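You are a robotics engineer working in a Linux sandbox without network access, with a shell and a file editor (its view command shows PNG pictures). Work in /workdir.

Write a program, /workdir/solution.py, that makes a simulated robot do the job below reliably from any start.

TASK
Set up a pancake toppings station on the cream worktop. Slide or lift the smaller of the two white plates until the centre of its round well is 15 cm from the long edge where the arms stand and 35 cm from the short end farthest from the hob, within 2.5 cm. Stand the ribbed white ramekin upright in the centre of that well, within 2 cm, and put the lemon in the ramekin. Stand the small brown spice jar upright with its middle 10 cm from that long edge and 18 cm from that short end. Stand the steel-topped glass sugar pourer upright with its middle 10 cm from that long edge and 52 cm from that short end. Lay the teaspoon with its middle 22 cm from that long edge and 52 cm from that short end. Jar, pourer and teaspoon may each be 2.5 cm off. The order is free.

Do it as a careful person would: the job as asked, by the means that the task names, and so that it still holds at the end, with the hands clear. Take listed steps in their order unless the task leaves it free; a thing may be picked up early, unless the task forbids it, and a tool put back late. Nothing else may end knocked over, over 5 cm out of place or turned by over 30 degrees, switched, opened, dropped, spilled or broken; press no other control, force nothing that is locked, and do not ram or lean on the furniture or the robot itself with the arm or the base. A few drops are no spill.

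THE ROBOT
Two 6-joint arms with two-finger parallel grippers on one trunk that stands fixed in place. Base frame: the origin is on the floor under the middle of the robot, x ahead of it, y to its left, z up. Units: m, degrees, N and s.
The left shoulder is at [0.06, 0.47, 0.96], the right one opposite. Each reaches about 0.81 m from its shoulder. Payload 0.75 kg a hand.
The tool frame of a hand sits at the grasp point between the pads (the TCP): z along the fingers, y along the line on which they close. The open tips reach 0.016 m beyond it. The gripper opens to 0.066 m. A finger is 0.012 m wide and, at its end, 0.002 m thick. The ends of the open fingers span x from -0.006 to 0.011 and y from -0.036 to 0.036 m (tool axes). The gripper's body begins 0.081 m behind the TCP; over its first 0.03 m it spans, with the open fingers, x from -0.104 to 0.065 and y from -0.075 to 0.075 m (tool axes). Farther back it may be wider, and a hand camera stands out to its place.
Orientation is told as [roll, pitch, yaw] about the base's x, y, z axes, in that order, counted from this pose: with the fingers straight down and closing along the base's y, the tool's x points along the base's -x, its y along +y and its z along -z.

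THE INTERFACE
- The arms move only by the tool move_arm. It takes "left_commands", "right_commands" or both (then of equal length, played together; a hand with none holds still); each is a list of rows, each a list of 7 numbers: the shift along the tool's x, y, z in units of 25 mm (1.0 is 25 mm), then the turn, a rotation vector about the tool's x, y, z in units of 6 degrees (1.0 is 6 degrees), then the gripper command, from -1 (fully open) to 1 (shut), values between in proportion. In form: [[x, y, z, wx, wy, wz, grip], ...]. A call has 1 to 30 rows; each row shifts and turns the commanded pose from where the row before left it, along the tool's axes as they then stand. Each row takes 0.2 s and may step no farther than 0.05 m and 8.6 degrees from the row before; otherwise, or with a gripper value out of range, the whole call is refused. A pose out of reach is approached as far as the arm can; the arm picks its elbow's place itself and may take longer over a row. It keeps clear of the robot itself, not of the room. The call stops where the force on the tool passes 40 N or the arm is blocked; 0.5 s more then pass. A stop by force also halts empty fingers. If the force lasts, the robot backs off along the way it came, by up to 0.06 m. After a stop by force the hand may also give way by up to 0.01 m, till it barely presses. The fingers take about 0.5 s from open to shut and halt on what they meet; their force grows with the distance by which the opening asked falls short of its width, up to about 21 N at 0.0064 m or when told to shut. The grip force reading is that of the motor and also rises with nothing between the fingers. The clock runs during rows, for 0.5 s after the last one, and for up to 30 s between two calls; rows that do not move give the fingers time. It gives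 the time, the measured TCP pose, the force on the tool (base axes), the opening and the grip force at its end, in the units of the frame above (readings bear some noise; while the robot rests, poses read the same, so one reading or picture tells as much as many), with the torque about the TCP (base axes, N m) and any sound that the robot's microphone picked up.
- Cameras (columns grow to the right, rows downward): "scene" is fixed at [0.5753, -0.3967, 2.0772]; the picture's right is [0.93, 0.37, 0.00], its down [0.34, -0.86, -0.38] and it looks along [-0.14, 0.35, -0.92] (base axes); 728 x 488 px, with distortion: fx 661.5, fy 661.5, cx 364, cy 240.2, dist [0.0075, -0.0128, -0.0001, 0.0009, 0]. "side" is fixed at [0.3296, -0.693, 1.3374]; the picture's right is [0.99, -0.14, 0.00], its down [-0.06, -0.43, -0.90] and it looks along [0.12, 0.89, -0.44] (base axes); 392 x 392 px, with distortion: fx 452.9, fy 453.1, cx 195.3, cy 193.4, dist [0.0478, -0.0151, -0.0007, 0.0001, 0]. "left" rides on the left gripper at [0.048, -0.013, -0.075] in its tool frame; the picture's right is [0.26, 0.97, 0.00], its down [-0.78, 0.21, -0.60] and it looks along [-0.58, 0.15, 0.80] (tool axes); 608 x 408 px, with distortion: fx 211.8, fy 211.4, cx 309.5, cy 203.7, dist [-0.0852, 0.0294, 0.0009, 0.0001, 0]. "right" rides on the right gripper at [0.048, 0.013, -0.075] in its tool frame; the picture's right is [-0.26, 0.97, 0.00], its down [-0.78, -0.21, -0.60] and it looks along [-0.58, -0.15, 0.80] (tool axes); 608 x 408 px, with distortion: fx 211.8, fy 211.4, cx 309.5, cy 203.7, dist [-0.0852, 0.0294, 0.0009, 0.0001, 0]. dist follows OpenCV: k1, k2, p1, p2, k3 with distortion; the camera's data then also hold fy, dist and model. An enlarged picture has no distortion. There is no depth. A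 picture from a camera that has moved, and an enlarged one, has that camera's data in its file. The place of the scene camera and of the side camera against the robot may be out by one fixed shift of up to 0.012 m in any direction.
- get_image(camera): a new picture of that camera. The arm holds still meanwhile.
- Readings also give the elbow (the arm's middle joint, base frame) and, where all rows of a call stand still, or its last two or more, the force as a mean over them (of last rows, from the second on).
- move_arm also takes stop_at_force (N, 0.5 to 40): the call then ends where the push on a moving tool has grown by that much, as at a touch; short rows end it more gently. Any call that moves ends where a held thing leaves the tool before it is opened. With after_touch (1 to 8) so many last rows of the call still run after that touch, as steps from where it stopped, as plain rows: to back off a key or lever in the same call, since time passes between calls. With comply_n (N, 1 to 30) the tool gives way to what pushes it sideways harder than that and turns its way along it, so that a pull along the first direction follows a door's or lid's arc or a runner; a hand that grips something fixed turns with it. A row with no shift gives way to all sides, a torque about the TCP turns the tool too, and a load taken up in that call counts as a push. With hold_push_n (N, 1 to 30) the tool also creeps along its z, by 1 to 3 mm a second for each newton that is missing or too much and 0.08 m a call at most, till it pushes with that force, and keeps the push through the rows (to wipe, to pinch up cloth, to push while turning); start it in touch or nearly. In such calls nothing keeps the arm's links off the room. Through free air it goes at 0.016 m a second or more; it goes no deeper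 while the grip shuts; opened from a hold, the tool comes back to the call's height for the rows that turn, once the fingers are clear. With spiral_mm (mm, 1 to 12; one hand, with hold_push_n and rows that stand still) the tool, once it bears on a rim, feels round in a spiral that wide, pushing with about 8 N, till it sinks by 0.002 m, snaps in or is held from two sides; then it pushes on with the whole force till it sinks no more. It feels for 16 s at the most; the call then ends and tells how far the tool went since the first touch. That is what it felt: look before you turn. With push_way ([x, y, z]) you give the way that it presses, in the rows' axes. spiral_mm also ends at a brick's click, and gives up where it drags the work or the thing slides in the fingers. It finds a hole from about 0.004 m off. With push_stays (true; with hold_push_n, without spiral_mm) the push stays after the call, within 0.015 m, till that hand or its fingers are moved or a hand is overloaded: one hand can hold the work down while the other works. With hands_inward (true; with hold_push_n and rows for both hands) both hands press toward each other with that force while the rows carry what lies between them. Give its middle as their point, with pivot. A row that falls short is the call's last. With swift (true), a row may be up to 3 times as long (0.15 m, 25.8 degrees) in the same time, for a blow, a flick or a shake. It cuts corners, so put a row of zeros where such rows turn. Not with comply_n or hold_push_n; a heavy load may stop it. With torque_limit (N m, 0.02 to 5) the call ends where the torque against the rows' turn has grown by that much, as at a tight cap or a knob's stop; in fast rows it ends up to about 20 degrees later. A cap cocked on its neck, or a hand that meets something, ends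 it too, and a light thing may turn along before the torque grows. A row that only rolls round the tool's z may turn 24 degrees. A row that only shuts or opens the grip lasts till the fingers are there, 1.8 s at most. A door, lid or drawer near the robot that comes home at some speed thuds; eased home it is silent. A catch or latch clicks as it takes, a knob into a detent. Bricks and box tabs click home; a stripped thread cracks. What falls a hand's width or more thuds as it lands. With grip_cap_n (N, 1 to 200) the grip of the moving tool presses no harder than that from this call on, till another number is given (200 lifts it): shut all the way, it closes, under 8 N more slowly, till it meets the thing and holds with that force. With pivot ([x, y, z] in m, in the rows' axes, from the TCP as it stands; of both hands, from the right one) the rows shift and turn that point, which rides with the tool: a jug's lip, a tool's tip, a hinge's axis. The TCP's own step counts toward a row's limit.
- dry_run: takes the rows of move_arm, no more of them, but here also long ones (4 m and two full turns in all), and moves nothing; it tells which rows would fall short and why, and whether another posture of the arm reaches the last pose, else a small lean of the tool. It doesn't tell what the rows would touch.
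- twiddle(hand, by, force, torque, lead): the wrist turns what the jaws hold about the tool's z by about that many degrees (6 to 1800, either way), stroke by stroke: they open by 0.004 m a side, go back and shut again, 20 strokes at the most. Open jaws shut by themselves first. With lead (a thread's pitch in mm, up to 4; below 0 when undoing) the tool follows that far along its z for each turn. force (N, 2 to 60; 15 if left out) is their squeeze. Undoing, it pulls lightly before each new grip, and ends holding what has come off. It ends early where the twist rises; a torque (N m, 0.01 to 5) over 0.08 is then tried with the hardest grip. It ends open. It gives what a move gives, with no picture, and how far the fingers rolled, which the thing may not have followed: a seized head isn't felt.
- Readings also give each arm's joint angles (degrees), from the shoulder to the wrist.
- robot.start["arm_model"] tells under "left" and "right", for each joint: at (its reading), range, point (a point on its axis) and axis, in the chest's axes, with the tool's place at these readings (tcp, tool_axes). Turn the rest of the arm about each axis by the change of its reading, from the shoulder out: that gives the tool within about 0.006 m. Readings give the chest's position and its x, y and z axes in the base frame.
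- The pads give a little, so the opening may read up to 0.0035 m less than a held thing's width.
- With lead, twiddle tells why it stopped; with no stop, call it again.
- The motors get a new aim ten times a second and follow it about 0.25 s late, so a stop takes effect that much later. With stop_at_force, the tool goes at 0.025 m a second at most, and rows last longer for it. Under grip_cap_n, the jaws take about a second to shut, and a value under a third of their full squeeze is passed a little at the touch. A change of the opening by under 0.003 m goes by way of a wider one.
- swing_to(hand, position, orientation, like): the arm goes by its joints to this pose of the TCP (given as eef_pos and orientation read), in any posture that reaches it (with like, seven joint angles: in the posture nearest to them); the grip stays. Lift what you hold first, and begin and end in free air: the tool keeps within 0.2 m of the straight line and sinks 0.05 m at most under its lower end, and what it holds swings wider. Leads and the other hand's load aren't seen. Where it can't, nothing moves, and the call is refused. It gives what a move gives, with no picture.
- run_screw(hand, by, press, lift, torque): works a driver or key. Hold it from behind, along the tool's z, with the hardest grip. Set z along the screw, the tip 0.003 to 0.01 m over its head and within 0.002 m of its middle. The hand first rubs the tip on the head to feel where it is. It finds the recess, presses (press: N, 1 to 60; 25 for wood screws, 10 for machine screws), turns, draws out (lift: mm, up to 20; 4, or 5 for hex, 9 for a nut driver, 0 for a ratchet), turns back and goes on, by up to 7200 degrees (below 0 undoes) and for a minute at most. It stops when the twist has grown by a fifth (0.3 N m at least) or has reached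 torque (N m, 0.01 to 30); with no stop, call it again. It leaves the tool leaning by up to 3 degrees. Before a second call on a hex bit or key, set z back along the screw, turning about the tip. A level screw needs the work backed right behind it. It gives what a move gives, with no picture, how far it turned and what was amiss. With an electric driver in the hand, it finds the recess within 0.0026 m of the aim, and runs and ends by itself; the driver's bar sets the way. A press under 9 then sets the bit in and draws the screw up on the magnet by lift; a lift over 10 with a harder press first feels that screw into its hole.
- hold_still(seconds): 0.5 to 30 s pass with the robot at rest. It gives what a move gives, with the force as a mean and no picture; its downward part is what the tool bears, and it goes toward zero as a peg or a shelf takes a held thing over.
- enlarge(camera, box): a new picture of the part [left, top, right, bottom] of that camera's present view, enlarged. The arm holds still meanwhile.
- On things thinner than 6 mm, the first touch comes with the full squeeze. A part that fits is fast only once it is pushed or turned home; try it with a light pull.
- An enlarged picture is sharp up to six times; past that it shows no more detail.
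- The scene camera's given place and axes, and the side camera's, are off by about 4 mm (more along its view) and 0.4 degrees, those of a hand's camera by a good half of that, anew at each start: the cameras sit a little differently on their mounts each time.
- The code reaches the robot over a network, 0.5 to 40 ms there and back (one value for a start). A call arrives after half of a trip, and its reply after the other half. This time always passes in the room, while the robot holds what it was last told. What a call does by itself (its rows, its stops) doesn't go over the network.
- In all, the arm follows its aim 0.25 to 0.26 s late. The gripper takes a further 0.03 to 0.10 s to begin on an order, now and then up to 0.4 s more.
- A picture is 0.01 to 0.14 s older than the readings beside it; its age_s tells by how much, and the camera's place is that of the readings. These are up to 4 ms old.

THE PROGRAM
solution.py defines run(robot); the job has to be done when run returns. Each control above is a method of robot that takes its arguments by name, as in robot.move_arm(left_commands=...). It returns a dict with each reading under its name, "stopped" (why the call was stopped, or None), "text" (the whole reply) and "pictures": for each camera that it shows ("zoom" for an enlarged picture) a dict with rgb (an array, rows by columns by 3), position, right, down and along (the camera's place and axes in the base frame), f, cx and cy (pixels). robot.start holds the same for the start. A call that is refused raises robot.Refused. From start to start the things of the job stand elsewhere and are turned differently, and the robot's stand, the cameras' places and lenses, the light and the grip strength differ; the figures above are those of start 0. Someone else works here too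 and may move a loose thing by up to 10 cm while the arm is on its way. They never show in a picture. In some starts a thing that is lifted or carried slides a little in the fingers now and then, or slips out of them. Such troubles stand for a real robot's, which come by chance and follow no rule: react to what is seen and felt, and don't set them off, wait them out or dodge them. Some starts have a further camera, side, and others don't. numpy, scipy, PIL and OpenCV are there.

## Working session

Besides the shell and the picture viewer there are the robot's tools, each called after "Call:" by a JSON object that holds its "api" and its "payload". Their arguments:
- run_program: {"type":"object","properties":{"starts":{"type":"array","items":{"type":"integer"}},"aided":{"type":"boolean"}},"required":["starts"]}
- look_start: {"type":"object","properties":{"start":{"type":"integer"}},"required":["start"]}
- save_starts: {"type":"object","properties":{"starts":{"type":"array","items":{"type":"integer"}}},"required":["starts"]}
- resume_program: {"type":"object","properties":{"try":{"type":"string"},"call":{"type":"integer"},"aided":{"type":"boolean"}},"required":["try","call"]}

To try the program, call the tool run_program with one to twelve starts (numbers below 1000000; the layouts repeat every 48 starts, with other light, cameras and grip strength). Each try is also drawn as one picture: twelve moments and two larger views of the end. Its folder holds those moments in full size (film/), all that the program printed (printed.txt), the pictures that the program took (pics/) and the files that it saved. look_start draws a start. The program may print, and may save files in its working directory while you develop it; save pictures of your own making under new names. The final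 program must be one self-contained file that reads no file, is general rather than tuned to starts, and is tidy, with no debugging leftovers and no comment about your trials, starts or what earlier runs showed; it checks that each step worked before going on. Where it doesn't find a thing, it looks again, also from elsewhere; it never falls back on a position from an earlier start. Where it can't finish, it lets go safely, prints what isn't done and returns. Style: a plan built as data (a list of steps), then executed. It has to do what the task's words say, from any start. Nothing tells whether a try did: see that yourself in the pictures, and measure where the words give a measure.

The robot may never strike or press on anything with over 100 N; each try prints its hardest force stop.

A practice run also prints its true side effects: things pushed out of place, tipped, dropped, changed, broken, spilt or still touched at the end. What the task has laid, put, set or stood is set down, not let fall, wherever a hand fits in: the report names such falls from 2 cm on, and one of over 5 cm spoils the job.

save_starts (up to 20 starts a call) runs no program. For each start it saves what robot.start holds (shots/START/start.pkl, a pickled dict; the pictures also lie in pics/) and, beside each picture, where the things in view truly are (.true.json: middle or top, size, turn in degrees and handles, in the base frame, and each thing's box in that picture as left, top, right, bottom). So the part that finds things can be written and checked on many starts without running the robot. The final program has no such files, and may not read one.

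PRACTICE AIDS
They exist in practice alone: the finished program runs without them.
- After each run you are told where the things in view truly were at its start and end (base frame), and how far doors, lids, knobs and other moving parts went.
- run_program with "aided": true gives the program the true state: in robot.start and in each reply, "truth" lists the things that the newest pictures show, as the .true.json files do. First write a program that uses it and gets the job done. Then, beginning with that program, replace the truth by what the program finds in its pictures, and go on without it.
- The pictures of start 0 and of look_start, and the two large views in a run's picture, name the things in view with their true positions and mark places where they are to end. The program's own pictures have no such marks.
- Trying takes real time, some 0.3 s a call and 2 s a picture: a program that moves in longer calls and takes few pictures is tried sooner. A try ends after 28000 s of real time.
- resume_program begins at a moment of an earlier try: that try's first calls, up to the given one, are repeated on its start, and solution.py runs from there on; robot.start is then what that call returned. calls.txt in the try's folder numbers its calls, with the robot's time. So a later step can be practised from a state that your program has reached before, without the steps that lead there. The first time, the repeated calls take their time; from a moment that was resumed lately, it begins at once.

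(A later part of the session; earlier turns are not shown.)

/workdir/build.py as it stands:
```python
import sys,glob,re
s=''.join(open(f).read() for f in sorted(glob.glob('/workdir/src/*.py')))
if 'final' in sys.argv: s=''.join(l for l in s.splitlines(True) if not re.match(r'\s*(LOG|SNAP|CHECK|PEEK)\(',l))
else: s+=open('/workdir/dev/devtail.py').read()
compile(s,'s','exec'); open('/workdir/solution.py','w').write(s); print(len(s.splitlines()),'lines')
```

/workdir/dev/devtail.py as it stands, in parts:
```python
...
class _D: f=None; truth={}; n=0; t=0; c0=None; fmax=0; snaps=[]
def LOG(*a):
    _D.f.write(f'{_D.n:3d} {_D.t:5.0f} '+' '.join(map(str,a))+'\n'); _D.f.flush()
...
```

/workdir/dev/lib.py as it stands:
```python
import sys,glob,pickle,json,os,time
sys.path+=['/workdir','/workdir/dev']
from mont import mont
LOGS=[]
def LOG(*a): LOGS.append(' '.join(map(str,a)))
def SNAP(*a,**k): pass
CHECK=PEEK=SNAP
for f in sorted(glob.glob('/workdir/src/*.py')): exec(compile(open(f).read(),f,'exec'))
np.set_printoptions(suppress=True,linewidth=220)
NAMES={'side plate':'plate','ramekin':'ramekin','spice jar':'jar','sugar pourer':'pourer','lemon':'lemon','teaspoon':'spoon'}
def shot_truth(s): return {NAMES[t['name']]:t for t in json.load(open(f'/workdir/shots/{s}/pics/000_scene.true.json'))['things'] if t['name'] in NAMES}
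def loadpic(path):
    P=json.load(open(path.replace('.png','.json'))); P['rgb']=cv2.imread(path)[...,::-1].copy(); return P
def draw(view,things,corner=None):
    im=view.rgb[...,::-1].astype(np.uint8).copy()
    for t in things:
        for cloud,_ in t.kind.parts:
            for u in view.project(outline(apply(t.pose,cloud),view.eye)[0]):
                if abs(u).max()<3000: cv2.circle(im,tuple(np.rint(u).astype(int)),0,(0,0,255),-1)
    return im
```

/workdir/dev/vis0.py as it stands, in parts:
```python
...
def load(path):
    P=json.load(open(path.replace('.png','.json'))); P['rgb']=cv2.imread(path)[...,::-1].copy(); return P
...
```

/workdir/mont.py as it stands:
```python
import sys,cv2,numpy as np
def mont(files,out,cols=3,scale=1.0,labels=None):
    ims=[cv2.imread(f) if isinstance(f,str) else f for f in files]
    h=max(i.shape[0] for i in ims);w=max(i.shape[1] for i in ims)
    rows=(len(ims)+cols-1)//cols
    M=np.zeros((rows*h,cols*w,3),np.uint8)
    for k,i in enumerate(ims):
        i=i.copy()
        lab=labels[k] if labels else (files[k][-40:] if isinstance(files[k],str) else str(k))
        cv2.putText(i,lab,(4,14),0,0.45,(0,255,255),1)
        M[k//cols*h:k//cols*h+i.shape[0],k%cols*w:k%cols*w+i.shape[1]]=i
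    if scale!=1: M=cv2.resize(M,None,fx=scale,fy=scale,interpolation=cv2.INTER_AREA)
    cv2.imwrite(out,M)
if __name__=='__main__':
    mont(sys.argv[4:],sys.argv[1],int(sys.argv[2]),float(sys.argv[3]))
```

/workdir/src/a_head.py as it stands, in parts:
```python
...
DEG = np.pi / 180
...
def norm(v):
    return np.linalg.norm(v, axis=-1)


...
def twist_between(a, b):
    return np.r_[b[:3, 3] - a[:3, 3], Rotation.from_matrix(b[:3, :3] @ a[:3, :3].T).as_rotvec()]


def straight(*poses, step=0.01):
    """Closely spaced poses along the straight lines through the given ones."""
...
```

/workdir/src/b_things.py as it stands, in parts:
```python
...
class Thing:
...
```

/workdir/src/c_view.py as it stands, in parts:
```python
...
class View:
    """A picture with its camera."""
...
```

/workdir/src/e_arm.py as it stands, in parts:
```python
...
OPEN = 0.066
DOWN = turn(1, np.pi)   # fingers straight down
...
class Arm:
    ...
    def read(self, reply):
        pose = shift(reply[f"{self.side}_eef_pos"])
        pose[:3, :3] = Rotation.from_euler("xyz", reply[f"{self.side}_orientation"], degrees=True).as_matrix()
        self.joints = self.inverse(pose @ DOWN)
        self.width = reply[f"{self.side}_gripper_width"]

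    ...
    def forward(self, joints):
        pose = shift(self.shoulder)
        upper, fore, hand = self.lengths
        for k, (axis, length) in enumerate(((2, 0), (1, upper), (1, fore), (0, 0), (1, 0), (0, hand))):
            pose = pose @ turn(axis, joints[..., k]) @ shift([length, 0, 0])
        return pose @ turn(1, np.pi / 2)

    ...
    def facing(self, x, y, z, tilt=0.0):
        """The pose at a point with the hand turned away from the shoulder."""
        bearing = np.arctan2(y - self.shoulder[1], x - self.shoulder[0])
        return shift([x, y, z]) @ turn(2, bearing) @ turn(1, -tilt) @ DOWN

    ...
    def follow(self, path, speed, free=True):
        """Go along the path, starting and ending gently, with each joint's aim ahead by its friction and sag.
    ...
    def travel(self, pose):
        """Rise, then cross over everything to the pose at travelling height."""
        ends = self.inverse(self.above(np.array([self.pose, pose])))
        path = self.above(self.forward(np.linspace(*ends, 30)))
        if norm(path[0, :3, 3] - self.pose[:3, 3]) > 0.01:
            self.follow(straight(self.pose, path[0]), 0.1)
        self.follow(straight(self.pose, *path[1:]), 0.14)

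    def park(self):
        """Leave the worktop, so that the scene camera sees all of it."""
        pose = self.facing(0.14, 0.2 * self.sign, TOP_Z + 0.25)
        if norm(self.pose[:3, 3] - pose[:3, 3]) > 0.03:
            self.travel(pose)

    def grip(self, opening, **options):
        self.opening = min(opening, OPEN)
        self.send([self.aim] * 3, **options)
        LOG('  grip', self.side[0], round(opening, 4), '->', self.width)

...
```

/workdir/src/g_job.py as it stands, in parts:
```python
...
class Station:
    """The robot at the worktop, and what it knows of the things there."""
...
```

```bash
cd /workdir && grep -v cand runs/005_start0/log.txt | sed 's/  */ /g; s/\. / /g' | cut -c1-230
```

```text
 1 3 mv l [0.14 0.2 1.1 ] err [-1.7 0.2 -0.7 0.1 -0.4 -0.2] q [-74 -93 87 0 96 -0.] sag [ 0.6 0.1 -0.3 -0.4 0.1 0.4] h [-1 -1 1 -0 -1 1.] free
 2 7 mv r [ 0.14 -0.2 1.1 ] err [-0.8 0.1 -1.5 -0.1 -0.2 0.2] q [ 74 -93 87 -0 96 0.] sag [-0.3 0.1 -0.3 0.2 0.3 -0.1] h [ 1 -1 1 0.1 -1 -1 ] free
 3 7 corner [ 0.2831 -0.3069 0.85 ] [-0.04 0.07 0.01 0.55 0.28 -0.04] 3
 4 7 SURVEY plate [111 451 0] e[1 1] ramekin [162 154 0] e[1 1] jar [261 50 0] e[1 1] pourer [269 607 0] e[1 1] lemon [350 214 0] e[ 1 -1] y-14 spoon [310 386 0] e[1 1] y-0
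 4 7 way plate l cost 0.11 0.06 0.06 ('b/t/l/a/d', (320), (15), (0), (0.0), (0.016)) ('b/t/l/a/d', (320), (15), (0), (0.0), (0.016)) [-47 -54 81 2 48 -8.] [-51 -33 45 3 64 -12.]
 4 7 way plate r cost 0.6 0.37 0.22 ('b/t/l/a/d', (60), (30), (0), (0.0), (0.016)) ('b/t/l/a/d', (50), (30), (0), (0.0), (0.016)) [ 59 -26 35 1 51 -1.] [ 51 -40 62 -1 38 2.]
 4 7 STEP plate 2
 5 11 grip l 0.066 -> 0.0659
 6 12 grip l 0.066 -> 0.0659
 7 14 mv l [0.325 0.243 1.08 ] err [ 3.2 0.9 0.4 -0.7 0.4 -0.2] q [-40 -87 85 -1 82 1.] sag [-0.4 -0.2 0.1 0.6 0.1 -0.8] h [ 1 1 -1 -1 -1 1.] free
 8 14 mount l [-0.2 -0.6 1.8 0.4 0.1 -0.2] [0.99, 0.97]
 8 14 look l jump [-13.3 -8.5 2.1 0.9 -2.6 -0.2] n 8 res [0.2, 0.1, 0.1, 0.6, 1.5, 0.9, 0.8, 0.7] e [ -0.6 -0.3 0 2.4 -1.1 -0.4 -18.7 -9.8 -0.4]
 9 16 mv l [0.392 0.124 1.036] err [-3.8 -3 0.1 0.1 0.2 0.5] q [-44 -64 65 -1 76 -5.] sag [ 0.3 -0.2 0.2 0.4 -0.1 0.4] h [-1 1 -1 -1 -1 -1.] free
 10 16 look l jump [-0.5 0.6 -1.7 -0.1 -0 0.1] n 8 res [0.1, 0.1, 0.1, 0.7, 1.1, 0.9, 0.7, 0.4] e [ -0.6 0 -0 2.4 -1.5 -0.5 -20.2 -7.8 -0.3]
 10 16 sight plate moved [-0.4 0.5 2 ] 0 score 0.87
 10 16 CHECK plate [110 451 2] e[0 1]
 11 19 mv l [0.392 0.125 0.95 ] err [-0.5 3.9 -3 0.3 0 -0.5] q [-43 -61 78 -1 60 -3.] sag [-0 0.1 -0.8 0.4 0.4 -0.4] h [ 1 1 1 -1 -1 1.] free
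 12 19 look l jump [ 0.3 1.3 1.2 0.2 -0.1 -0.2] n 7 res [0.3, 0.3, 0.2, 1.1, 0.9, 0.8, 1.0] e [ -0.6 -0.1 0 2.5 -1.4 -0.2 -20.1 -7.7 0.3]
 12 19 sight plate moved [ 0.1 0.8 -0.9] 0 score 0.53
 12 19 CHECK plate [110 452 1] e[0 2]
 13 20 mv l [0.399 0.119 0.915] err [ 0.5 1.3 -2.4 0.3 0.5 0.6] q [-43 -57 78 -1 56 -5.] sag [-0.2 -0.3 -0.5 0.4 -0.1 -0 ] h [ 0.1 1 1 -1 -1 -1 ] free
 14 20 look l jump [-0.2 0.3 -0.1 -0 -0 -0.2] n 6 res [0.6, 0.2, 1.5, 0.9, 0.9, 1.1] e [ -0.6 -0.1 0.1 2.5 -1.5 -0.1 -20.2 -7.3 0.6]
 14 20 sight plate moved [-0.7 1.5 0.1] 0 score 0.51
 14 20 CHECK plate [110 454 1] e[0 4]
 15 22 grip l 0.01 -> 0.0095
 16 23 mv l [0.403 0.117 0.894] err [ 0.6 -1.9 2.2 -0.4 -0.5 -0.3] q [-44 -55 79 -1 52 -4.] sag [-0.1 -0.1 -0.5 0.4 0.2 -0.2] h [ 0.5 1 1 -0.8 -1 1 ] free
 17 24 mv l [0.403 0.117 0.894] err [-0.5 -0.1 -2.1 -0 0.1 0.1] q [-43 -55 79 -1 52 -5.] sag [-0.1 -0.3 -0.6 0.5 0.5 -0.2] h [ 0.9 1 1 -0.9 0.4 0.2] free
 18 26 mv l [0.403 0.117 0.894] err [-0.4 2.2 -0.1 0.6 0.5 0.4] q [-43 -55 79 -1 53 -5.] sag [-0.2 -0.4 -0.3 0.4 -0.5 0.1] h [ 1 0.4 0.3 -0.5 1 0.4] free
 19 27 mv l [0.403 0.117 0.894] err [ 2.2 -1 0.4 -0.2 -0.3 -0.4] q [-43 -55 79 -1 52 -4.] sag [-0.3 -0.6 -0.1 0.5 -0.3 -0.5] h [ 0.5 -0.1 1 -0.9 -1 1 ] free
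 20 28 mv l [0.406 0.114 0.876] err [-1.1 -0.5 1.7 -0.1 -0.1 0.4] q [-44 -53 79 -1 50 -5.] sag [-0.3 -0.6 -0.1 0.5 -0.3 -0.5] h [ 0.2 1 1 -0.4 -1 -1 ] contact
 21 30 mv l [0.405 0.114 0.873] err [-1.1 -1.5 1.9 -0.4 -0.5 0.5] q [-44 -53 80 -1 49 -6.] sag [-0.3 -0.6 -0.1 0.5 -0.3 -0.5] h [ 0.2 1 1 -0.3 -1 -1 ] contact
 22 31 mv l [0.405 0.114 0.868] err [-0.6 -2.1 6.8 -0.5 -0.4 -0.1] q [-44 -53 80 -1 49 -6.] sag [-0.3 -0.6 -0.1 0.5 -0.3 -0.5] h [ 1 1 0.5 -1 -1 1 ] contact
 23 32 mv l [0.405 0.112 0.863] err [ 2.3 -2.4 11.7 -1 -1 0 ] q [-44 -53 80 -1 47 -6.] sag [-0.3 -0.6 -0.1 0.5 -0.3 -0.5] h [ 1 1 1 -0.8 -1 0.7] contact
 24 36 mv l [0.444 0.008 0.863] err [ 2.5 -1.1 11.8 -0.3 -1.3 0.4] q [-49 -32 43 1 64 -11.] sag [-0.3 -0.6 -0.1 0.5 -0.3 -0.5] h [-1 1 -1 1 1 -1.] contact
 25 36 peek plate [0.453, 0.045, 0.86] tilt 0 yaw -179.0 [0.85, 0.87] hand [0.463 0.015 0.875] w 0.0092
 26 38 mv l [0.447 0.007 0.915] err [ 0.3 -1.9 -2.1 0.5 -0.2 0 ] q [-49 -33 37 2 71 -11.] sag [-0 -1.4 1.1 -0.1 -0.9 -0.2] h [-1 -1 -1 0.3 1 0.8] free
 27 40 mv l [0.415 0.046 1.037] err [-0.1 -0.2 0.6 -0.3 0.3 0.1] q [-49 -47 39 1 84 -10.] sag [-0.1 -1.4 1.3 0.3 -1 -0.2] h [-0.1 -1 -1 -0.9 1 1 ] free
 28 44 mv l [0.14 0.2 1.1 ] err [-2.6 3.4 -0.8 -0.6 -0.7 -0.3] q [-69 -94 88 -2 97 4.] sag [ 0.4 -0.1 -0.1 -0.2 -0.1 0 ] h [-1 -1 1 -1 1 1.] free
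 29 44 SURVEY plate [154 346 0] e[1 1] ramekin [162 154 0] e[1 1] jar [261 50 0] e[1 1] pourer [269 607 0] e[1 1] lemon [348 215 0] e[-1 0] y3 spoon [310 386 0] e[1 1] y-0
 29 44 way ramekin l cost 2.14 1.19 0.77 ('b/t/l/a/d', (280), (45), (0), (-0.042), (0.0)) ('b/t/l/a/d', (280), (45), (0), (-0.042), (0.0)) [-57 -19 24 -23 44 34.] [-44 -53 86 -56 30 80.]
 29 44 way ramekin r cost 0.24 0.1 0.14 ('b/t/l/a/d', (10), (20), (0), (-0.042), (0.0)) ('b/t/l/a/d', (20), (20), (0), (-0.042), (0.0)) [ 39 -59 88 -14 44 37.] [ 53 -32 40 -12 66 37.]
 29 44 STEP ramekin 2
 30 47 grip r 0.066 -> 0.0659
 31 48 grip r 0.066 -> 0.0659
 32 51 mv r [ 0.324 -0.157 1.08 ] err [ 1.1 -1.1 1.8 0.5 0.3 0.2] q [ 49 -76 72 1 84 -1.] sag [ 0.3 0.2 -0.2 -0.5 0.2 0.7] h [-1 1 -1 1 -1 -1.] free
 33 51 mount r [ 1.6 0.4 -0.8 -0.1 0.2 0.4] [0.97, 0.96]
 33 51 look r jump [-14.9 -10.1 1.2 -0.6 0.7 2.7] n 11 res [0.1, 0.1, 0.2, 0.3, 0.9, 0.3, 0.9, 0.4, 0.4, 0.9, 0.4] e [ 0.4 -0.3 0.1 0.5 1.2 -2.3 -7.9 -9.1 0.1]
 34 53 mv r [ 0.43 -0.198 1.036] err [-0.4 -0.9 -3.7 -0.4 0.6 -0.5] q [ 40 -68 72 -11 68 36.] sag [ 0.3 -0.2 -0.2 -0.5 -0.2 0.3] h [-1 1 1 -1 -1 1.] free
 35 53 look r jump [-0.7 -0.9 -1.4 -0.5 0.2 0.2] n 5 res [0.1, 0.1, 0.1, 0.8, 1.3] e [ 0.3 -0.2 0.2 0.4 1.4 -2.6 -8.7 -8.7 0.1]
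 35 53 sight ramekin moved [-1.7 -1.4 5.2] 0 score 0.82
 35 53 CHECK ramekin [160 153 5] e[-1 0]
 36 55 mv r [ 0.429 -0.2 0.964] err [ 1.3 -0.1 1.5 0.1 -0.6 -0.1] q [ 40 -66 84 -13 54 39.] sag [ 0.3 -0 -0.3 -0.1 0.2 0 ] h [-1 1 1 -1 -1 1.] free
 37 55 look r jump [ 0.8 -0.5 0.1 0 -0.1 -0.2] n 5 res [0.0, 0.1, 0.3, 1.4, 1.1] e [ 0.2 -0.2 0.1 0.3 1.4 -2.5 -8.6 -8.6 -0.1]
 37 55 sight ramekin moved [ 0.4 -0.6 -0.7] 0 score 0.78
 37 55 CHECK ramekin [161 153 5] e[0 0]
 38 57 mv r [ 0.441 -0.198 0.93 ] err [-1.6 1.8 -0.3 0.2 0.2 -0.1] q [ 40 -62 85 -13 50 39.] sag [ 0.1 -0 -0.3 -0.4 0.2 -0.2] h [-1 1 1 -1 -1 0.5] free
 39 57 look r jump [ 0.6 -0.5 -0.2 -0 -0 -0.1] n 5 res [0.1, 0.1, 0.4, 1.5, 1.0] e [ 0.2 -0.2 0 0.2 1.5 -2.5 -8.8 -8.6 -0.3]
 39 57 sight ramekin moved [ 0.7 -0.5 -0.7] 0 score 0.7
 39 57 CHECK ramekin [161 152 4] e[ 0 -1]
 40 58 grip r 0.036 -> 0.0359
 41 60 mv r [ 0.449 -0.198 0.909] err [-1.9 -1.4 -2.2 -0.4 0.5 0.1] q [ 39 -59 85 -13 47 39.] sag [ 0.1 -0.1 -0.5 -0.5 -0.1 0.1] h [-1 1 1 -1 -1 0.3] free
 42 61 mv r [ 0.449 -0.198 0.909] err [ 1.9 -0.2 -0.2 0 -0.3 -0.1] q [ 39 -59 85 -13 46 39.] sag [ 0.2 -0.3 -0.4 -0.2 0.1 -0.1] h [-1 0.8 -0 -1 -1 1 ] free
 43 62 mv r [ 0.449 -0.198 0.909] err [ 1.5 1.1 -0.1 0.3 -0.3 -0.1] q [ 39 -59 85 -13 46 39.] sag [ 0.2 -0.4 -0.4 -0.2 0.6 -0.3] h [-0.6 0.2 0.4 -0.1 -0 0.3] free
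 44 63 mv r [ 0.449 -0.198 0.909] err [-2.1 -0 -1.6 -0.2 0.6 0.3] q [ 39 -59 85 -13 47 38.] sag [ 0.2 -0.5 -0.4 -0.6 0.2 0.2] h [-0.5 -0.2 0.6 0.2 1 -0.7] free
 45 65 mv r [ 0.455 -0.196 0.892] err [-1.9 -1.1 1.4 -0.2 0.3 -0 ] q [ 39 -57 85 -13 45 39.] sag [ 0.1 -0.2 -0.5 -0.8 -0.4 0.4] h [-1 1 0.3 -1 -1 1 ] free
 46 65 peek ramekin [0.461, -0.147, 0.873] tilt 0 yaw 164.0 [0.85, 0.896] hand [ 0.469 -0.19 0.893] w 0.0359
 47 66 grip r 0 -> 0.0043
 47 66 route lift [18 18 34 34 34 34 34 34 34 34.]
 48 68 mv r [ 0.454 -0.196 0.912] err [ 2.1 0.9 -4.6 -0.2 0.3 0.1] q [ 38 -58 83 -13 47 38.] sag [ 0.3 -1 0 -0.9 -0.3 0.7] h [-1 -1 -1 1 1 -1.] free
 49 69 mv r [ 0.454 -0.196 0.912] err [-2.1 -2.5 -2.9 -0.1 0.5 -0.2] q [ 38 -59 84 -12 47 38.] sag [ 0.4 -1 -0.6 -1.1 -0.2 0.7] h [-0.5 -1 1 0.5 1 0.3] free
 50 70 mv r [ 0.454 -0.196 0.912] err [-0.3 2.5 2.7 -0.2 -0.5 0.2] q [ 39 -59 83 -13 47 39.] sag [-0.1 -0.9 -0.3 -0.4 -0.4 0.2] h [ 0.1 -0.7 -1 -0.4 1 0.4] free
 51 70 peek ramekin [0.461, -0.147, 0.893] tilt 2 yaw 166.0 [0.867, 0.918] hand [ 0.47 -0.186 0.915] w 0.0043
 52 73 STOPPED stopped in row 13 (right hand): the held thing left the tool; the commanded pose is now the measured one
 52 73 SETBACK ramekin Setback('stopped in row 13 (right hand): the held thing left the tool; the commanded pose is now the measured one')
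 53 74 grip l 0.066 -> 0.0659
 54 76 grip r 0.066 -> 0.0659
 55 78 mv r [ 0.453 -0.074 1.037] err [-2.1 -4.5 22.1 2.3 -2 -0.4] q [ 48 -49 38 -10 79 36.] sag [ 0.1 2.6 -2.5 -0.3 1.3 -0.4] h [ 1 0.7 -1 1 1 -1 ] free
 56 82 mv r [ 0.14 -0.2 1.1 ] err [-4 3 6.6 -0.2 -1.3 0.1] q [ 74 -91 83 -2 96 3.] sag [-1.8 2.2 -0.9 1 0.2 -1.9] h [ 1 -1 1 1 1 -1.] free
 57 82 SURVEY plate [153 347 0] e[0 1] ramekin [167 204 0] e[1 1] jar [261 50 0] e[1 1] pourer [269 607 0] e[1 1] lemon [350 214 0] e[ 1 -1] y-14 spoon [310 386 0] e[1 1] y-0
 57 82 STEP jar 0
 58 82 SURVEY plate [153 347 0] e[0 1] ramekin [167 204 0] e[1 1] jar [261 50 0] e[1 1] pourer [269 607 0] e[1 1] lemon [348 215 0] e[-1 0] y-2 spoon [310 386 0] e[1 1] y-0
 58 82 way lemon r cost 0.37 0.28 0.03 ('b/t/l/a/d', (0), (35), (10), (0.0), (0.003)) ('b/t/l/a/d', (50), (0), (0), (0.0), (0.003)) [ 34 -27 38 -2 43 21.] [ 43 -37 48 0 80 -24.]
 58 82 STEP lemon 1
 59 88 grip r 0.066 -> 0.0659
 60 92 mv r [ 0.584 -0.124 1.042] err [ 11.7 -18.4 -2 0.4 0.3 -0.6] q [ 32 -43 37 -1 59 21.] sag [ 0.7 2.3 -1.5 -0.7 0.7 0.1] h [-1 1 -1 -1 -1 1.] free
 61 92 look r jump [ 0.7 -1 0.8 -0 -0.2 -0.1] n 2 res [0.0, 0.1] e [ 0 -0.2 0 0.2 1.4 -2.6 -9.2 -8.1 -0.3]
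 61 92 sight lemon moved [-5.1 -2.7 -1.1] 8 score 0.62
 61 92 CHECK lemon [343 212 -1] e[-6 -3] y6
 62 95 mv r [ 0.59 -0.119 0.942] err [ 0 3.1 -2.4 0.1 0.2 0 ] q [ 34 -39 50 -3 42 25.] sag [ 0.4 1.8 -0.9 -0.8 0.6 -0.1] h [ 1 1 1 -1 -1 1.] free
 63 95 look r jump [-0.5 -1.3 0 0.2 -0 -0.2] n 4 res [0.1, 0.1, 1.9, 1.2] e [ -0.2 -0.1 -0.1 0.3 1.3 -2.5 -11.4 -8.5 -0.1]
 63 95 sight lemon moved [ 6.2 1.7 -3.2] -6 score 0.53
 63 95 CHECK lemon [349 214 -4] e[ 0 -1] y-0
 64 97 mv r [ 0.614 -0.107 0.91 ] err [-0.6 0.4 2 -0.2 -0.1 0.4] q [ 34 -31 40 -3 44 23.] sag [ 0.4 1.9 -0.9 -0.9 0.4 0.3] h [-0.9 1 -1 0.1 1 -1 ] free
 65 97 look r jump [-0.5 -0.5 -0.2 -0.1 -0.2 0.2] n 2 res [0.1, 1.1] e [ -0.2 0.1 -0.3 0.2 1.2 -2.7 -12.7 -9.2 0.2]
 65 97 sight lemon moved [ 0.3 -0.2 0.8] -2 score 0.53
 65 97 CHECK lemon [350 214 -3] e[ 1 -1] y-3
 66 98 grip r 0.066 -> 0.0659
 67 99 force right 33
 67 99 mv r [ 0.625 -0.101 0.893] err [-1.5 0.1 0.1 0.5 0.4 -0.5] q [ 34 -26 34 -2 45 24.] sag [ 0.4 2.2 -1.4 -1.1 0.6 -0.2] h [-1 1 -1 0.9 1 0.7] free
 68 101 force right 37
 68 101 mv r [ 0.634 -0.095 0.879] err [ 0.6 0.7 -0.6 0 -0.1 0.1] q [ 34 -21 27 -2 47 23.] sag [ 0.4 1.9 -0.9 -1.2 0.4 -0.1] h [-1 1 -1 0.2 1 -1 ] free
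 69 101 peek lemon [0.649, -0.085, 0.878] tilt 0 yaw -161.0 [0.85, 0.907] hand [ 0.651 -0.087 0.878] w 0.0659
 70 102 grip r 0 -> 0.051
 70 102 route lift [18 18 18 21 51 63 68 68 68 67.]
 71 104 mv r [ 0.637 -0.094 0.896] err [ 0.5 -0.9 0.5 -0.4 0 0 ] q [ 34 -21 23 -3 51 23.] sag [ 0.4 1.6 -0.1 -0.9 -0.3 -0 ] h [-1 -1 -1 0.6 1 -1 ] free
 72 104 peek lemon [0.651, -0.086, 0.897] tilt 0 yaw -161.0 [0.868, 0.925] hand [ 0.653 -0.087 0.897] w 0.051
 73 105 STOPPED stopped in row 4 (right hand): the force on the tool passed its limit at 40 N (the readings are from after the stop); the commanded pose is now the measured one
 73 105 SETBACK lemon Setback('stopped in row 4 (right hand): the force on the tool passed its limit at 40 N (the readings are from after the stop); the commanded pose is now the measured one')
 74 106 grip l 0.066 -> 0.0659
 75 108 grip r 0.066 -> 0.0659
 76 110 mv r [ 0.58 -0.13 1.041] err [ 1.6 5.2 -24.9 -2.3 0.7 0.3] q [ 35 -40 34 -3 62 21.] sag [-0.4 -0.8 0 0.8 0.1 -0.3] h [ 1 -1 -1 -0.2 1 -1 ] free
 77 115 mv r [ 0.14 -0.2 1.1 ] err [-5.6 -3.3 0.3 0.6 -0.8 0.3] q [ 73 -92 86 -1 95 2.] sag [-1.6 0.6 -1.3 1.4 0.8 -1.2] h [ 1 -1 1 1 1 -1.] free
 78 115 SURVEY plate [153 347 0] e[0 1] ramekin [167 204 0] e[1 1] jar [261 50 0] e[1 1] pourer [269 607 0] e[1 1] lemon [344 210 0] e[ 1 -1] y-14 spoon [310 386 0] e[1 1] y-0
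 78 115 way pourer l cost 0.01 0.01 0.0 ('b/t/l/a/d', (30), (0), (0), (0.0), (0.0)) ('b/t/l/a/d', (10), (0), (0), (0.0), (0.0)) [-19 -42 43 0 89 -49.] [-38 -66 80 0 75 -48.]
 78 115 STEP pourer 1
 79 118 grip l 0.066 -> 0.0659
 80 122 mv l [0.526 0.311 1.037] err [ 2.7 0.8 -3.6 -0.6 0.5 0.5] q [-16 -44 33 -3 103 -48.] sag [-0 -1 0.8 0.6 -0.4 0.2] h [ 1 1 -1 -1 1 -1.] free
 81 122 look l jump [ 1.2 -1 -0.5 -0.1 0.1 0.4] n 3 res [0.0, 0.1, 0.6] e [ -0.7 -0.1 0.2 2.4 -1.6 -0.7 -18.6 -6.4 1 ]
 81 122 sight pourer moved [ 9.2 -2.1 0.2] 0 score 0.19
 81 122 CHECK pourer [278 605 0] e[-45 -7]
 81 122 SETBACK pourer Setback('the pourer is not where it was')
 82 124 grip l 0.066 -> 0.0659
 83 125 grip r 0.066 -> 0.0659
 84 130 mv l [0.14 0.2 1.1 ] err [ 2.4 1.9 -2.6 0.3 -1.3 -0.2] q [-69 -93 87 -1 97 5.] sag [ 0.3 -0.7 -0.1 -0.8 0.3 0.3] h [-1 -1 1 1 -1 1.] free
 85 130 SURVEY plate [153 347 0] e[0 1] ramekin [167 204 0] e[1 1] jar [261 50 0] e[1 1] pourer [324 613 0] e[1 1] lemon [342 211 0] e[-1 0] y4 spoon [310 386 0] e[1 1] y-0
 85 130 way spoon l cost 1.19 0.8 0.38 ('b/t/l/a/d', (10), (35), (0), (0.0), (0.016)) ('b/t/l/a/d', (30), (35), (0), (0.0), (0.016)) [-28 -21 29 -31 62 62.] [-22 -55 92 -43 32 72.]
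 85 130 STEP spoon 1
 86 133 grip l 0.066 -> 0.0659
 87 138 mv l [0.545 0.145 1.036] err [ 2.7 0 4.1 -0.9 -0.1 -0.1] q [-22 -41 33 -33 80 59.] sag [-0 -1.2 1.4 0 -0.3 0.2] h [ 1 1 -1 -1 -1 1.] free
 88 138 look l jump [-1.6 -1.1 -1.4 0.1 0.1 -0.2] n 7 res [0.1, 0.1, 0.1, 0.6, 0.6, 0.7, 0.5] e [ -0.9 0 0.1 2.4 -1.5 -0.7 -19.2 -6.2 0.5]
 88 138 sight spoon moved [ 1.2 -2.3 -1.3] -1 score 0.54
 88 138 CHECK spoon [311 383 -1] e[ 2 -2] y-1
 89 140 mv l [0.587 0.124 0.926] err [-1.7 -4.9 -1.7 0 0.2 -0.5] q [-23 -26 26 -33 73 63.] sag [ 0.4 -2 2.6 -0 -0.9 0.5] h [-0.9 1 -1 -0.9 -1 1 ] free
 90 140 look l jump [ 1.2 0.4 0.5 -0.1 -0.2 0.2] n 3 res [0.1, 0.1, 1.0] e [ -0.8 -0 0.1 2.5 -1.7 -0.7 -19.1 -6.3 0.3]
 90 140 sight spoon moved [ 0.6 -3 -0.7] 0 score 0.55
 90 140 CHECK spoon [312 380 -2] e[ 3 -5] y-1
 91 142 mv l [0.591 0.102 0.897] err [ 4.1 3.1 0.2 0.3 -0.1 0.9] q [-24 -20 20 -32 72 61.] sag [ 0.2 -2.6 3.9 -0.6 -1.2 1.4] h [-1 1 -1 1 -1 -1.] free
 92 142 look l jump [ 0.1 0.4 -0 0 -0 -0 ] n 3 res [0.1, 0.4, 1.2] e [ -0.8 -0 0.1 2.5 -1.7 -0.7 -19.2 -6.3 0.4]
 92 142 sight spoon moved [ 0.3 -1.7 -0.3] 0 score 0.56
 92 142 CHECK spoon [312 379 -2] e[ 3 -6] y-1
 93 143 grip l 0.034 -> 0.034
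 94 145 mv l [0.594 0.087 0.878] err [-1 0.2 1.4 0.3 0.4 -0.4] q [-25 -14 13 -32 74 59.] sag [ 0.2 -3.3 5.8 -0.9 -2.8 1.9] h [-1 1 -1 0.8 1 -1 ] free
 95 146 force left 35
 95 146 mv l [0.594 0.087 0.878] err [ -2.6 1.6 -10 0.3 0.6 0.1] q [-25 -16 18 -32 70 61.] sag [ 0.2 -2.6 2.4 -0.6 -1 0.9] h [-1 -1 1 -0.3 -1 0.9] free
 96 147 mv l [0.594 0.087 0.878] err [ 1 -2.2 9.1 -0.2 -0.3 0 ] q [-26 -14 12 -32 74 59.] sag [ 0.3 -3.3 5.6 -0.9 -2.7 2.1] h [-1 1 -1 1 1 -1.] free
 97 148 mv l [0.594 0.087 0.878] err [-2.3 0.2 -9.4 0.2 0.4 -0.2] q [-26 -16 17 -32 71 61.] sag [ 0.4 -3 3.3 -0.6 -1.4 1.2] h [-0.4 -1 1 -0.3 -1 1 ] free
 98 150 mv l [0.596 0.077 0.864] err [ 3.2 0.6 11.2 -0.4 -0.9 0.2] q [-26 -9 4 -31 75 57.] sag [ 0.4 -3 3.3 -0.6 -1.4 1.2] h [-1 1 -1 1 1 -1.] contact
 99 150 peek spoon [0.609, 0.085, 0.857] tilt 0 yaw -90.0 [0.85, 0.864] hand [0.614 0.086 0.875] w 0.034
100 151 grip l 0 -> 0.0019
100 151 route lift [18 14 29 40 40 41 41 41 41 34.]
101 153 mv l [0.599 0.077 0.888] err [-7.5 5.8 -4.5 1.2 2.3 0.3] q [-26 -9 2 -31 80 54.] sag [ 0.2 -2.2 5.9 -0.9 -2.8 2.2] h [-1 -1 -1 1 1 -1.] free
102 154 mv l [0.599 0.077 0.888] err [ -2.7 1.4 -17.8 -0.2 1.1 -0 ] q [-26 -9 4 -32 76 57.] sag [ 0.1 -1.8 3.7 0.2 -0.4 0.6] h [-1 0.8 -1 -0.1 -1 1 ] free
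103 156 mv l [0.599 0.077 0.888] err [-11.3 6.4 -18 2 3.9 0.2] q [-26 -8 2 -31 80 54.] sag [ 0 -1.9 5.5 -0.1 -2.1 1.8] h [-1 -1 -1 1 1 -1.] free
104 158 mv l [0.599 0.077 0.888] err [ -7.6 3.1 -19.2 1.1 1.6 -0.3] q [-26 -11 9 -31 75 57.] sag [ 0.1 1.1 -1.3 0.3 1.5 -0.5] h [-1 -1 -1 -0.3 -1 1 ] free
105 158 peek spoon [0.602, 0.089, 0.86] tilt 95 yaw -89.0 [0.838, 0.882] hand [0.607 0.088 0.869] w 0.0019
106 163 mv l [0.502 0.218 0.884] err [ -1.4 -1.3 -10.7 -0.2 1.6 -0.2] q [-19 -53 87 -43 38 69.] sag [ 0 -0.5 -0.9 1.1 0.8 -0.9] h [ 1 0.4 1 -1 -1 1 ] free
107 163 look l jump [ 2.8 -0.4 1.1 -0.1 -0.5 -0.2] n 3 res [0.8, 0.6, 0.6] e [ -0.9 0 -0.3 2.5 -1.7 -0.5 -18.3 -4.9 -0.9]
108 164 mv l [0.502 0.218 0.876] err [-0.2 -0.7 -2.7 0.1 0.6 -0.2] q [-19 -53 88 -42 37 69.] sag [ 0.1 -1 -0.4 0.8 0.2 -0.5] h [ 0.3 -1 1 -1 -1 1 ] free
109 166 mv l [0.502 0.218 0.861] err [ 2.4 -0.8 9.6 -0.5 -1.1 0.2] q [-19 -53 89 -45 35 73.] sag [ 0.1 -1 -0.4 0.8 0.2 -0.5] h [ 0.4 1 1 -1 -1 1 ] contact
110 166 peek spoon [0.511, 0.224, 0.86] tilt 88 yaw -68.0 [0.84, 0.881] hand [0.52 0.225 0.87 ] w 0.0019
111 168 grip l 0.034 -> 0.0338
112 170 mv l [0.482 0.255 0.931] err [-2.7 0.8 -0.9 0.2 -0.1 0.1] q [-15 -65 94 -41 41 70.] sag [ 0.2 -0.5 -1.3 0.7 0.8 -0.6] h [ 1 -1 1 1 1 -1.] free
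113 172 mv l [0.479 0.256 1.036] err [ 1.1 2.5 5.9 -0.1 -0.4 0.6] q [-15 -72 81 -31 57 55.] sag [-0.1 -0.1 -0.8 0.4 0.5 0 ] h [ 1 -1 -1 1 1 -1.] free
114 177 mv l [0.14 0.2 1.1 ] err [-1.4 -0.7 -2 0.4 -1.4 0.4] q [-70 -93 87 -1 98 3.] sag [ 1.3 -0 -1.3 -1.1 0.9 1.6] h [-1 -1 1 1 1 -1.] free
115 177 SURVEY plate [153 347 0] e[0 1] ramekin [167 204 0] e[1 1] jar [261 50 0] e[1 1] pourer [324 613 0] e[1 1] lemon [344 210 0] e[ 1 -1] y-14 spoon [204 521 0] e[1 0] y1
```

```bash
cd /workdir && sed -n '50,56p' runs/005_start0/calls.txt | cut -c1-400; cat > dev/show.py <<'E'
from lib import *
# show.py RUN scale cols n n n ... : pictures with the fitted outlines
run=glob.glob(f'runs/{sys.argv[1]}')[0]; S={s['n']:s for s in pickle.load(open(run+'/snaps.pkl','rb'))['snaps']}; ims=[]
for n in map(int,sys.argv[4:]):
    v=View(loadpic(glob.glob(f'{run}/pics/{n:03d}_*.png')[0])); th=[]
    if n in S: v.pose=S[n]['pose']; th=[Thing(*t) for t in S[n]['things']]
    ims.append(draw(v,th))
mont(ims,'v/a.png',int(sys.argv[3]),float(sys.argv[2]),sys.argv[4:])
E
python3 dev/show.py 005_start0 0.9 3 14 39 51 61 65 72 92 99 105
```

```text
50 69.8 s move_arm
51 69.8 s get_image
52 72.8 s move_arm
53 74.3 s move_arm
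54 75.8 s move_arm
55 78.0 s move_arm
56 81.9 s move_armTraceback (most recent call last):
  File "/workdir/dev/show.py", line 5, in <module>
    v=View(loadpic(glob.glob(f'{run}/pics/{n:03d}_*.png')[0])); th=[]
                   ~~~~~~~~~~~~~~~~~~~~~~~~~~~~~~~~~~~~~~^^^
IndexError: list index out of range
```

View /workdir/v/a.png

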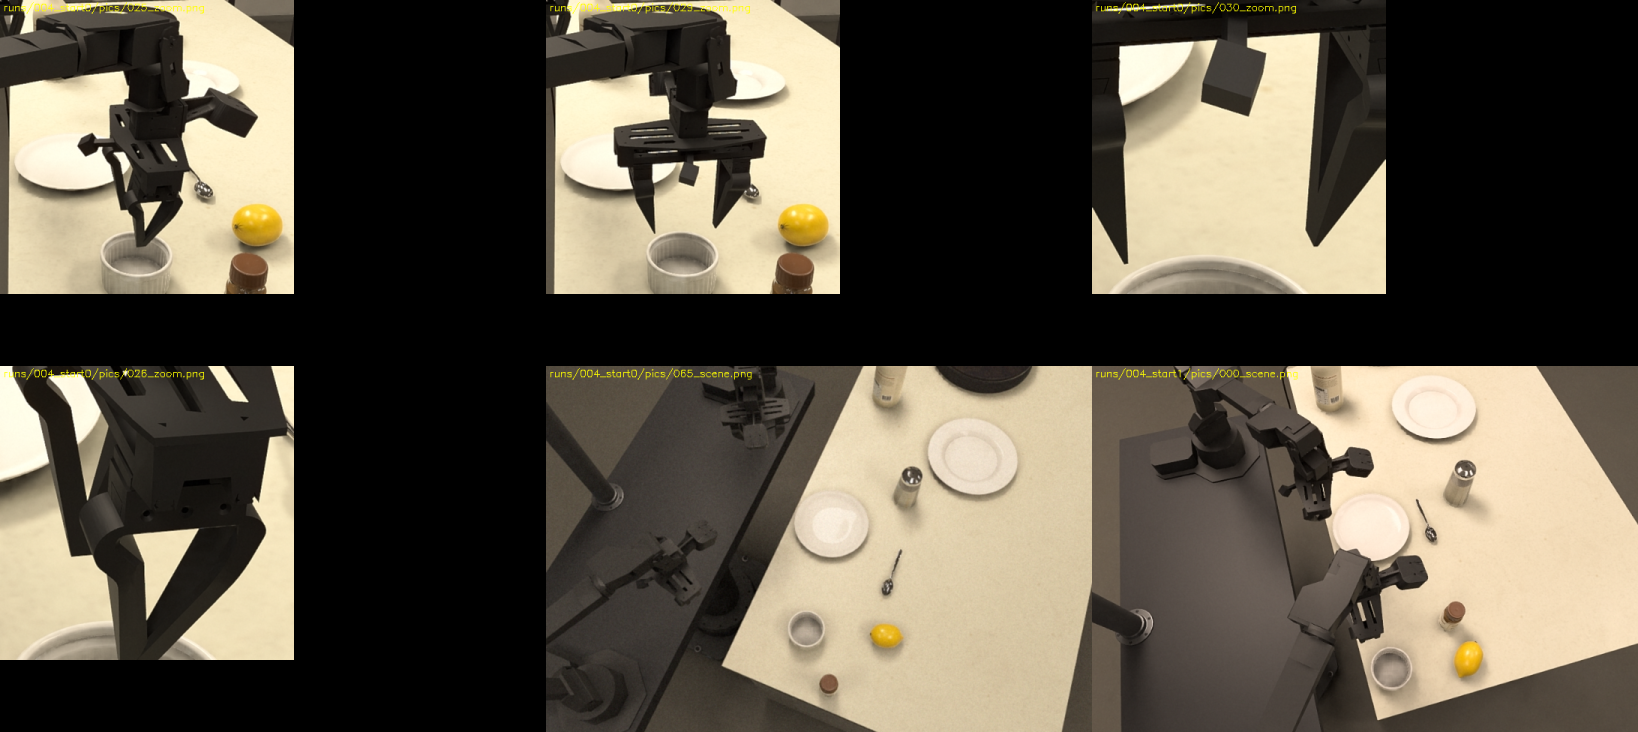

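```bash
cd /workdir && ls runs/005_start0/pics | grep png | tr '\n' ' '; grep -v move_arm runs/005_start0/calls.txt | cut -d' ' -f1 | tr '\n' ' '
```

```text
000_left.png 000_right.png 000_scene.png 000_side.png 004_scene.png 005_zoom.png 010_left.png 012_left.png 014_left.png 017_left.png 031_left.png 036_zoom.png 041_right.png 043_right.png 045_right.png 048_right.png 056_right.png 062_right.png 070_zoom.png 071_zoom.png 076_right.png 078_right.png 080_right.png 085_right.png 089_right.png 096_zoom.png 100_left.png 105_zoom.png 109_left.png 112_left.png 114_left.png 122_left.png 129_left.png 131_left.png 134_left.png 141_zoom.png 3 4 8 10 12 14 25 29 33 35 37 39 46 51 57 58 61 63 65 69 72 78 81 85 88 90 92 99 105 107 110 115 
```

```bash
cd /workdir && cat >> dev/lib.py <<'E'
def run_pics(run):
    ns=[int(l.split()[0]) for l in open(run+'/calls.txt') if 'get_image' in l or 'enlarge' in l]
    fs=sorted((f for f in glob.glob(run+'/pics/*.png') if '/000_' not in f),key=lambda f:int(os.path.basename(f).split('_')[0]))
    return dict(zip(ns,fs))
E
sed -i "s|glob.glob(f'{run}/pics/{n:03d}_\*.png')\[0\]|run_pics(run)[n]|" dev/show.py; rm v/a.png; python3 dev/show.py 005_start0 0.9 3 14 39 51 61 65 72 92 99 105
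```

```text
(no output)
```

View /workdir/v/a.png

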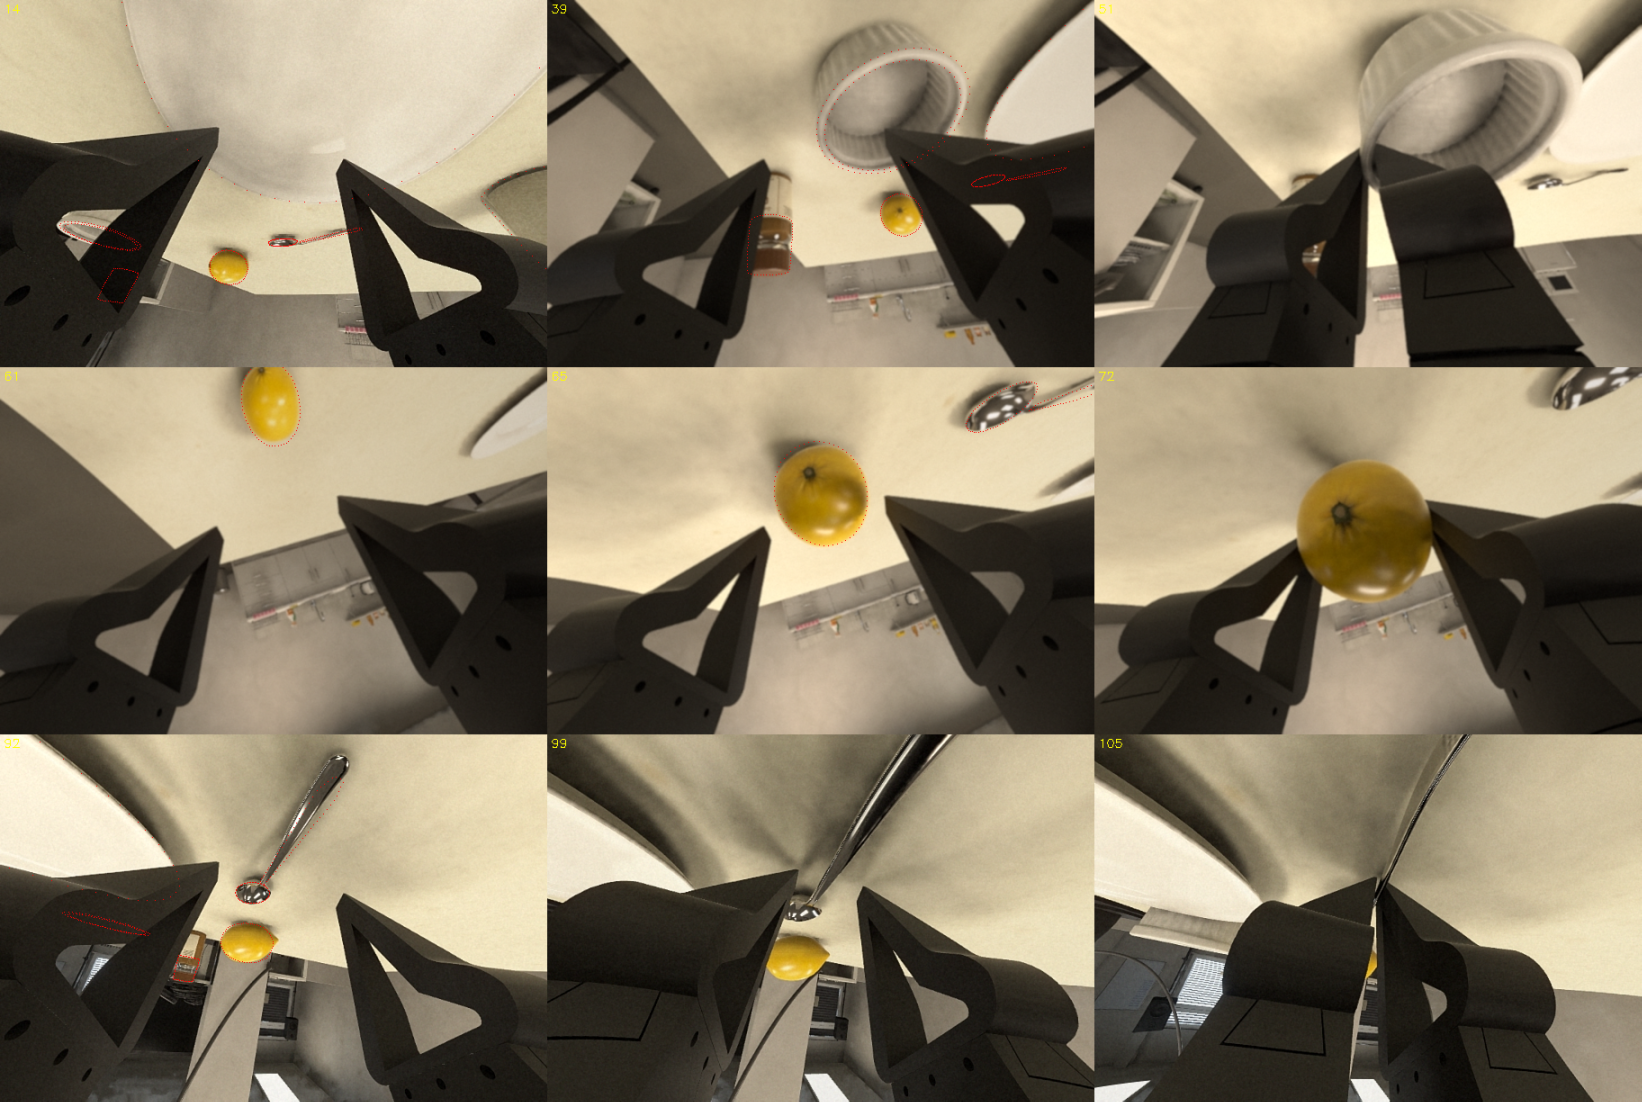

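```bash
cd /workdir && cat > dev/e2.py <<'E'
def run(robot):
    st=Station(robot)
    for arm in st.arms:
        arm.park()
        p=arm.facing(0.16,0.2*arm.sign,1.1)
        r=robot.swing_to(hand=arm.side,position=p[:3,3].tolist(),orientation=Rotation.from_matrix((p@DOWN)[:3,:3]).as_euler('xyz',degrees=True).tolist())
        arm.read(r); arm.aim=p; LOG('SWING',r['text'][:300],(twist_between(p,arm.pose)*[1e3,1e3,1e3,57,57,57]).round(1))
        arm.grip(OPEN); LOG((twist_between(p,arm.pose)*[1e3,1e3,1e3,57,57,57]).round(1))
        LOG('DRY',robot.dry_run(**{arm.side+'_commands':[[0,0,1,0,0,0,-1],[-30,0,0,0,0,0,-1]]}))
    for arm in st.arms:
        def P(q2): return arm.forward(np.array([-35*arm.sign,-18-q2/2,q2,0,50,0])*DEG)
        arm.travel(P(60))
        for speed in (0.02,0.05,0.12):
            for q2 in (38,55,30,45,22,30,45):
                try:
                    arm.follow(straight(arm.pose,P(q2)),speed)
                    LOG('F',arm.side,speed,q2,round(norm(np.array(_D.last[arm.side+'_contact_force']))))
                except Setback:
                    LOG('F',arm.side,speed,q2,'STOP',(arm.joints/DEG).round(1),_D.last['text'] if not hasattr(_D,'once') else ''); _D.once=1
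                    a=arm.pose; arm.grip(OPEN); LOG('after',(twist_between(a,arm.pose)*[1e3,1e3,1e3,57,57,57]).round(1))
        arm.park()
E
sed -i 's/        _D.t=r.get(.t.,_D.t)/        _D.t=r.get("t",_D.t); _D.last=r/' dev/devtail.py
sed -i "s|^else: s+=open|else: s+=''.join(open(f).read() for f in sys.argv[1:])+open|" build.py; python3 build.py dev/e2.py
```

```text
1111 lines
```

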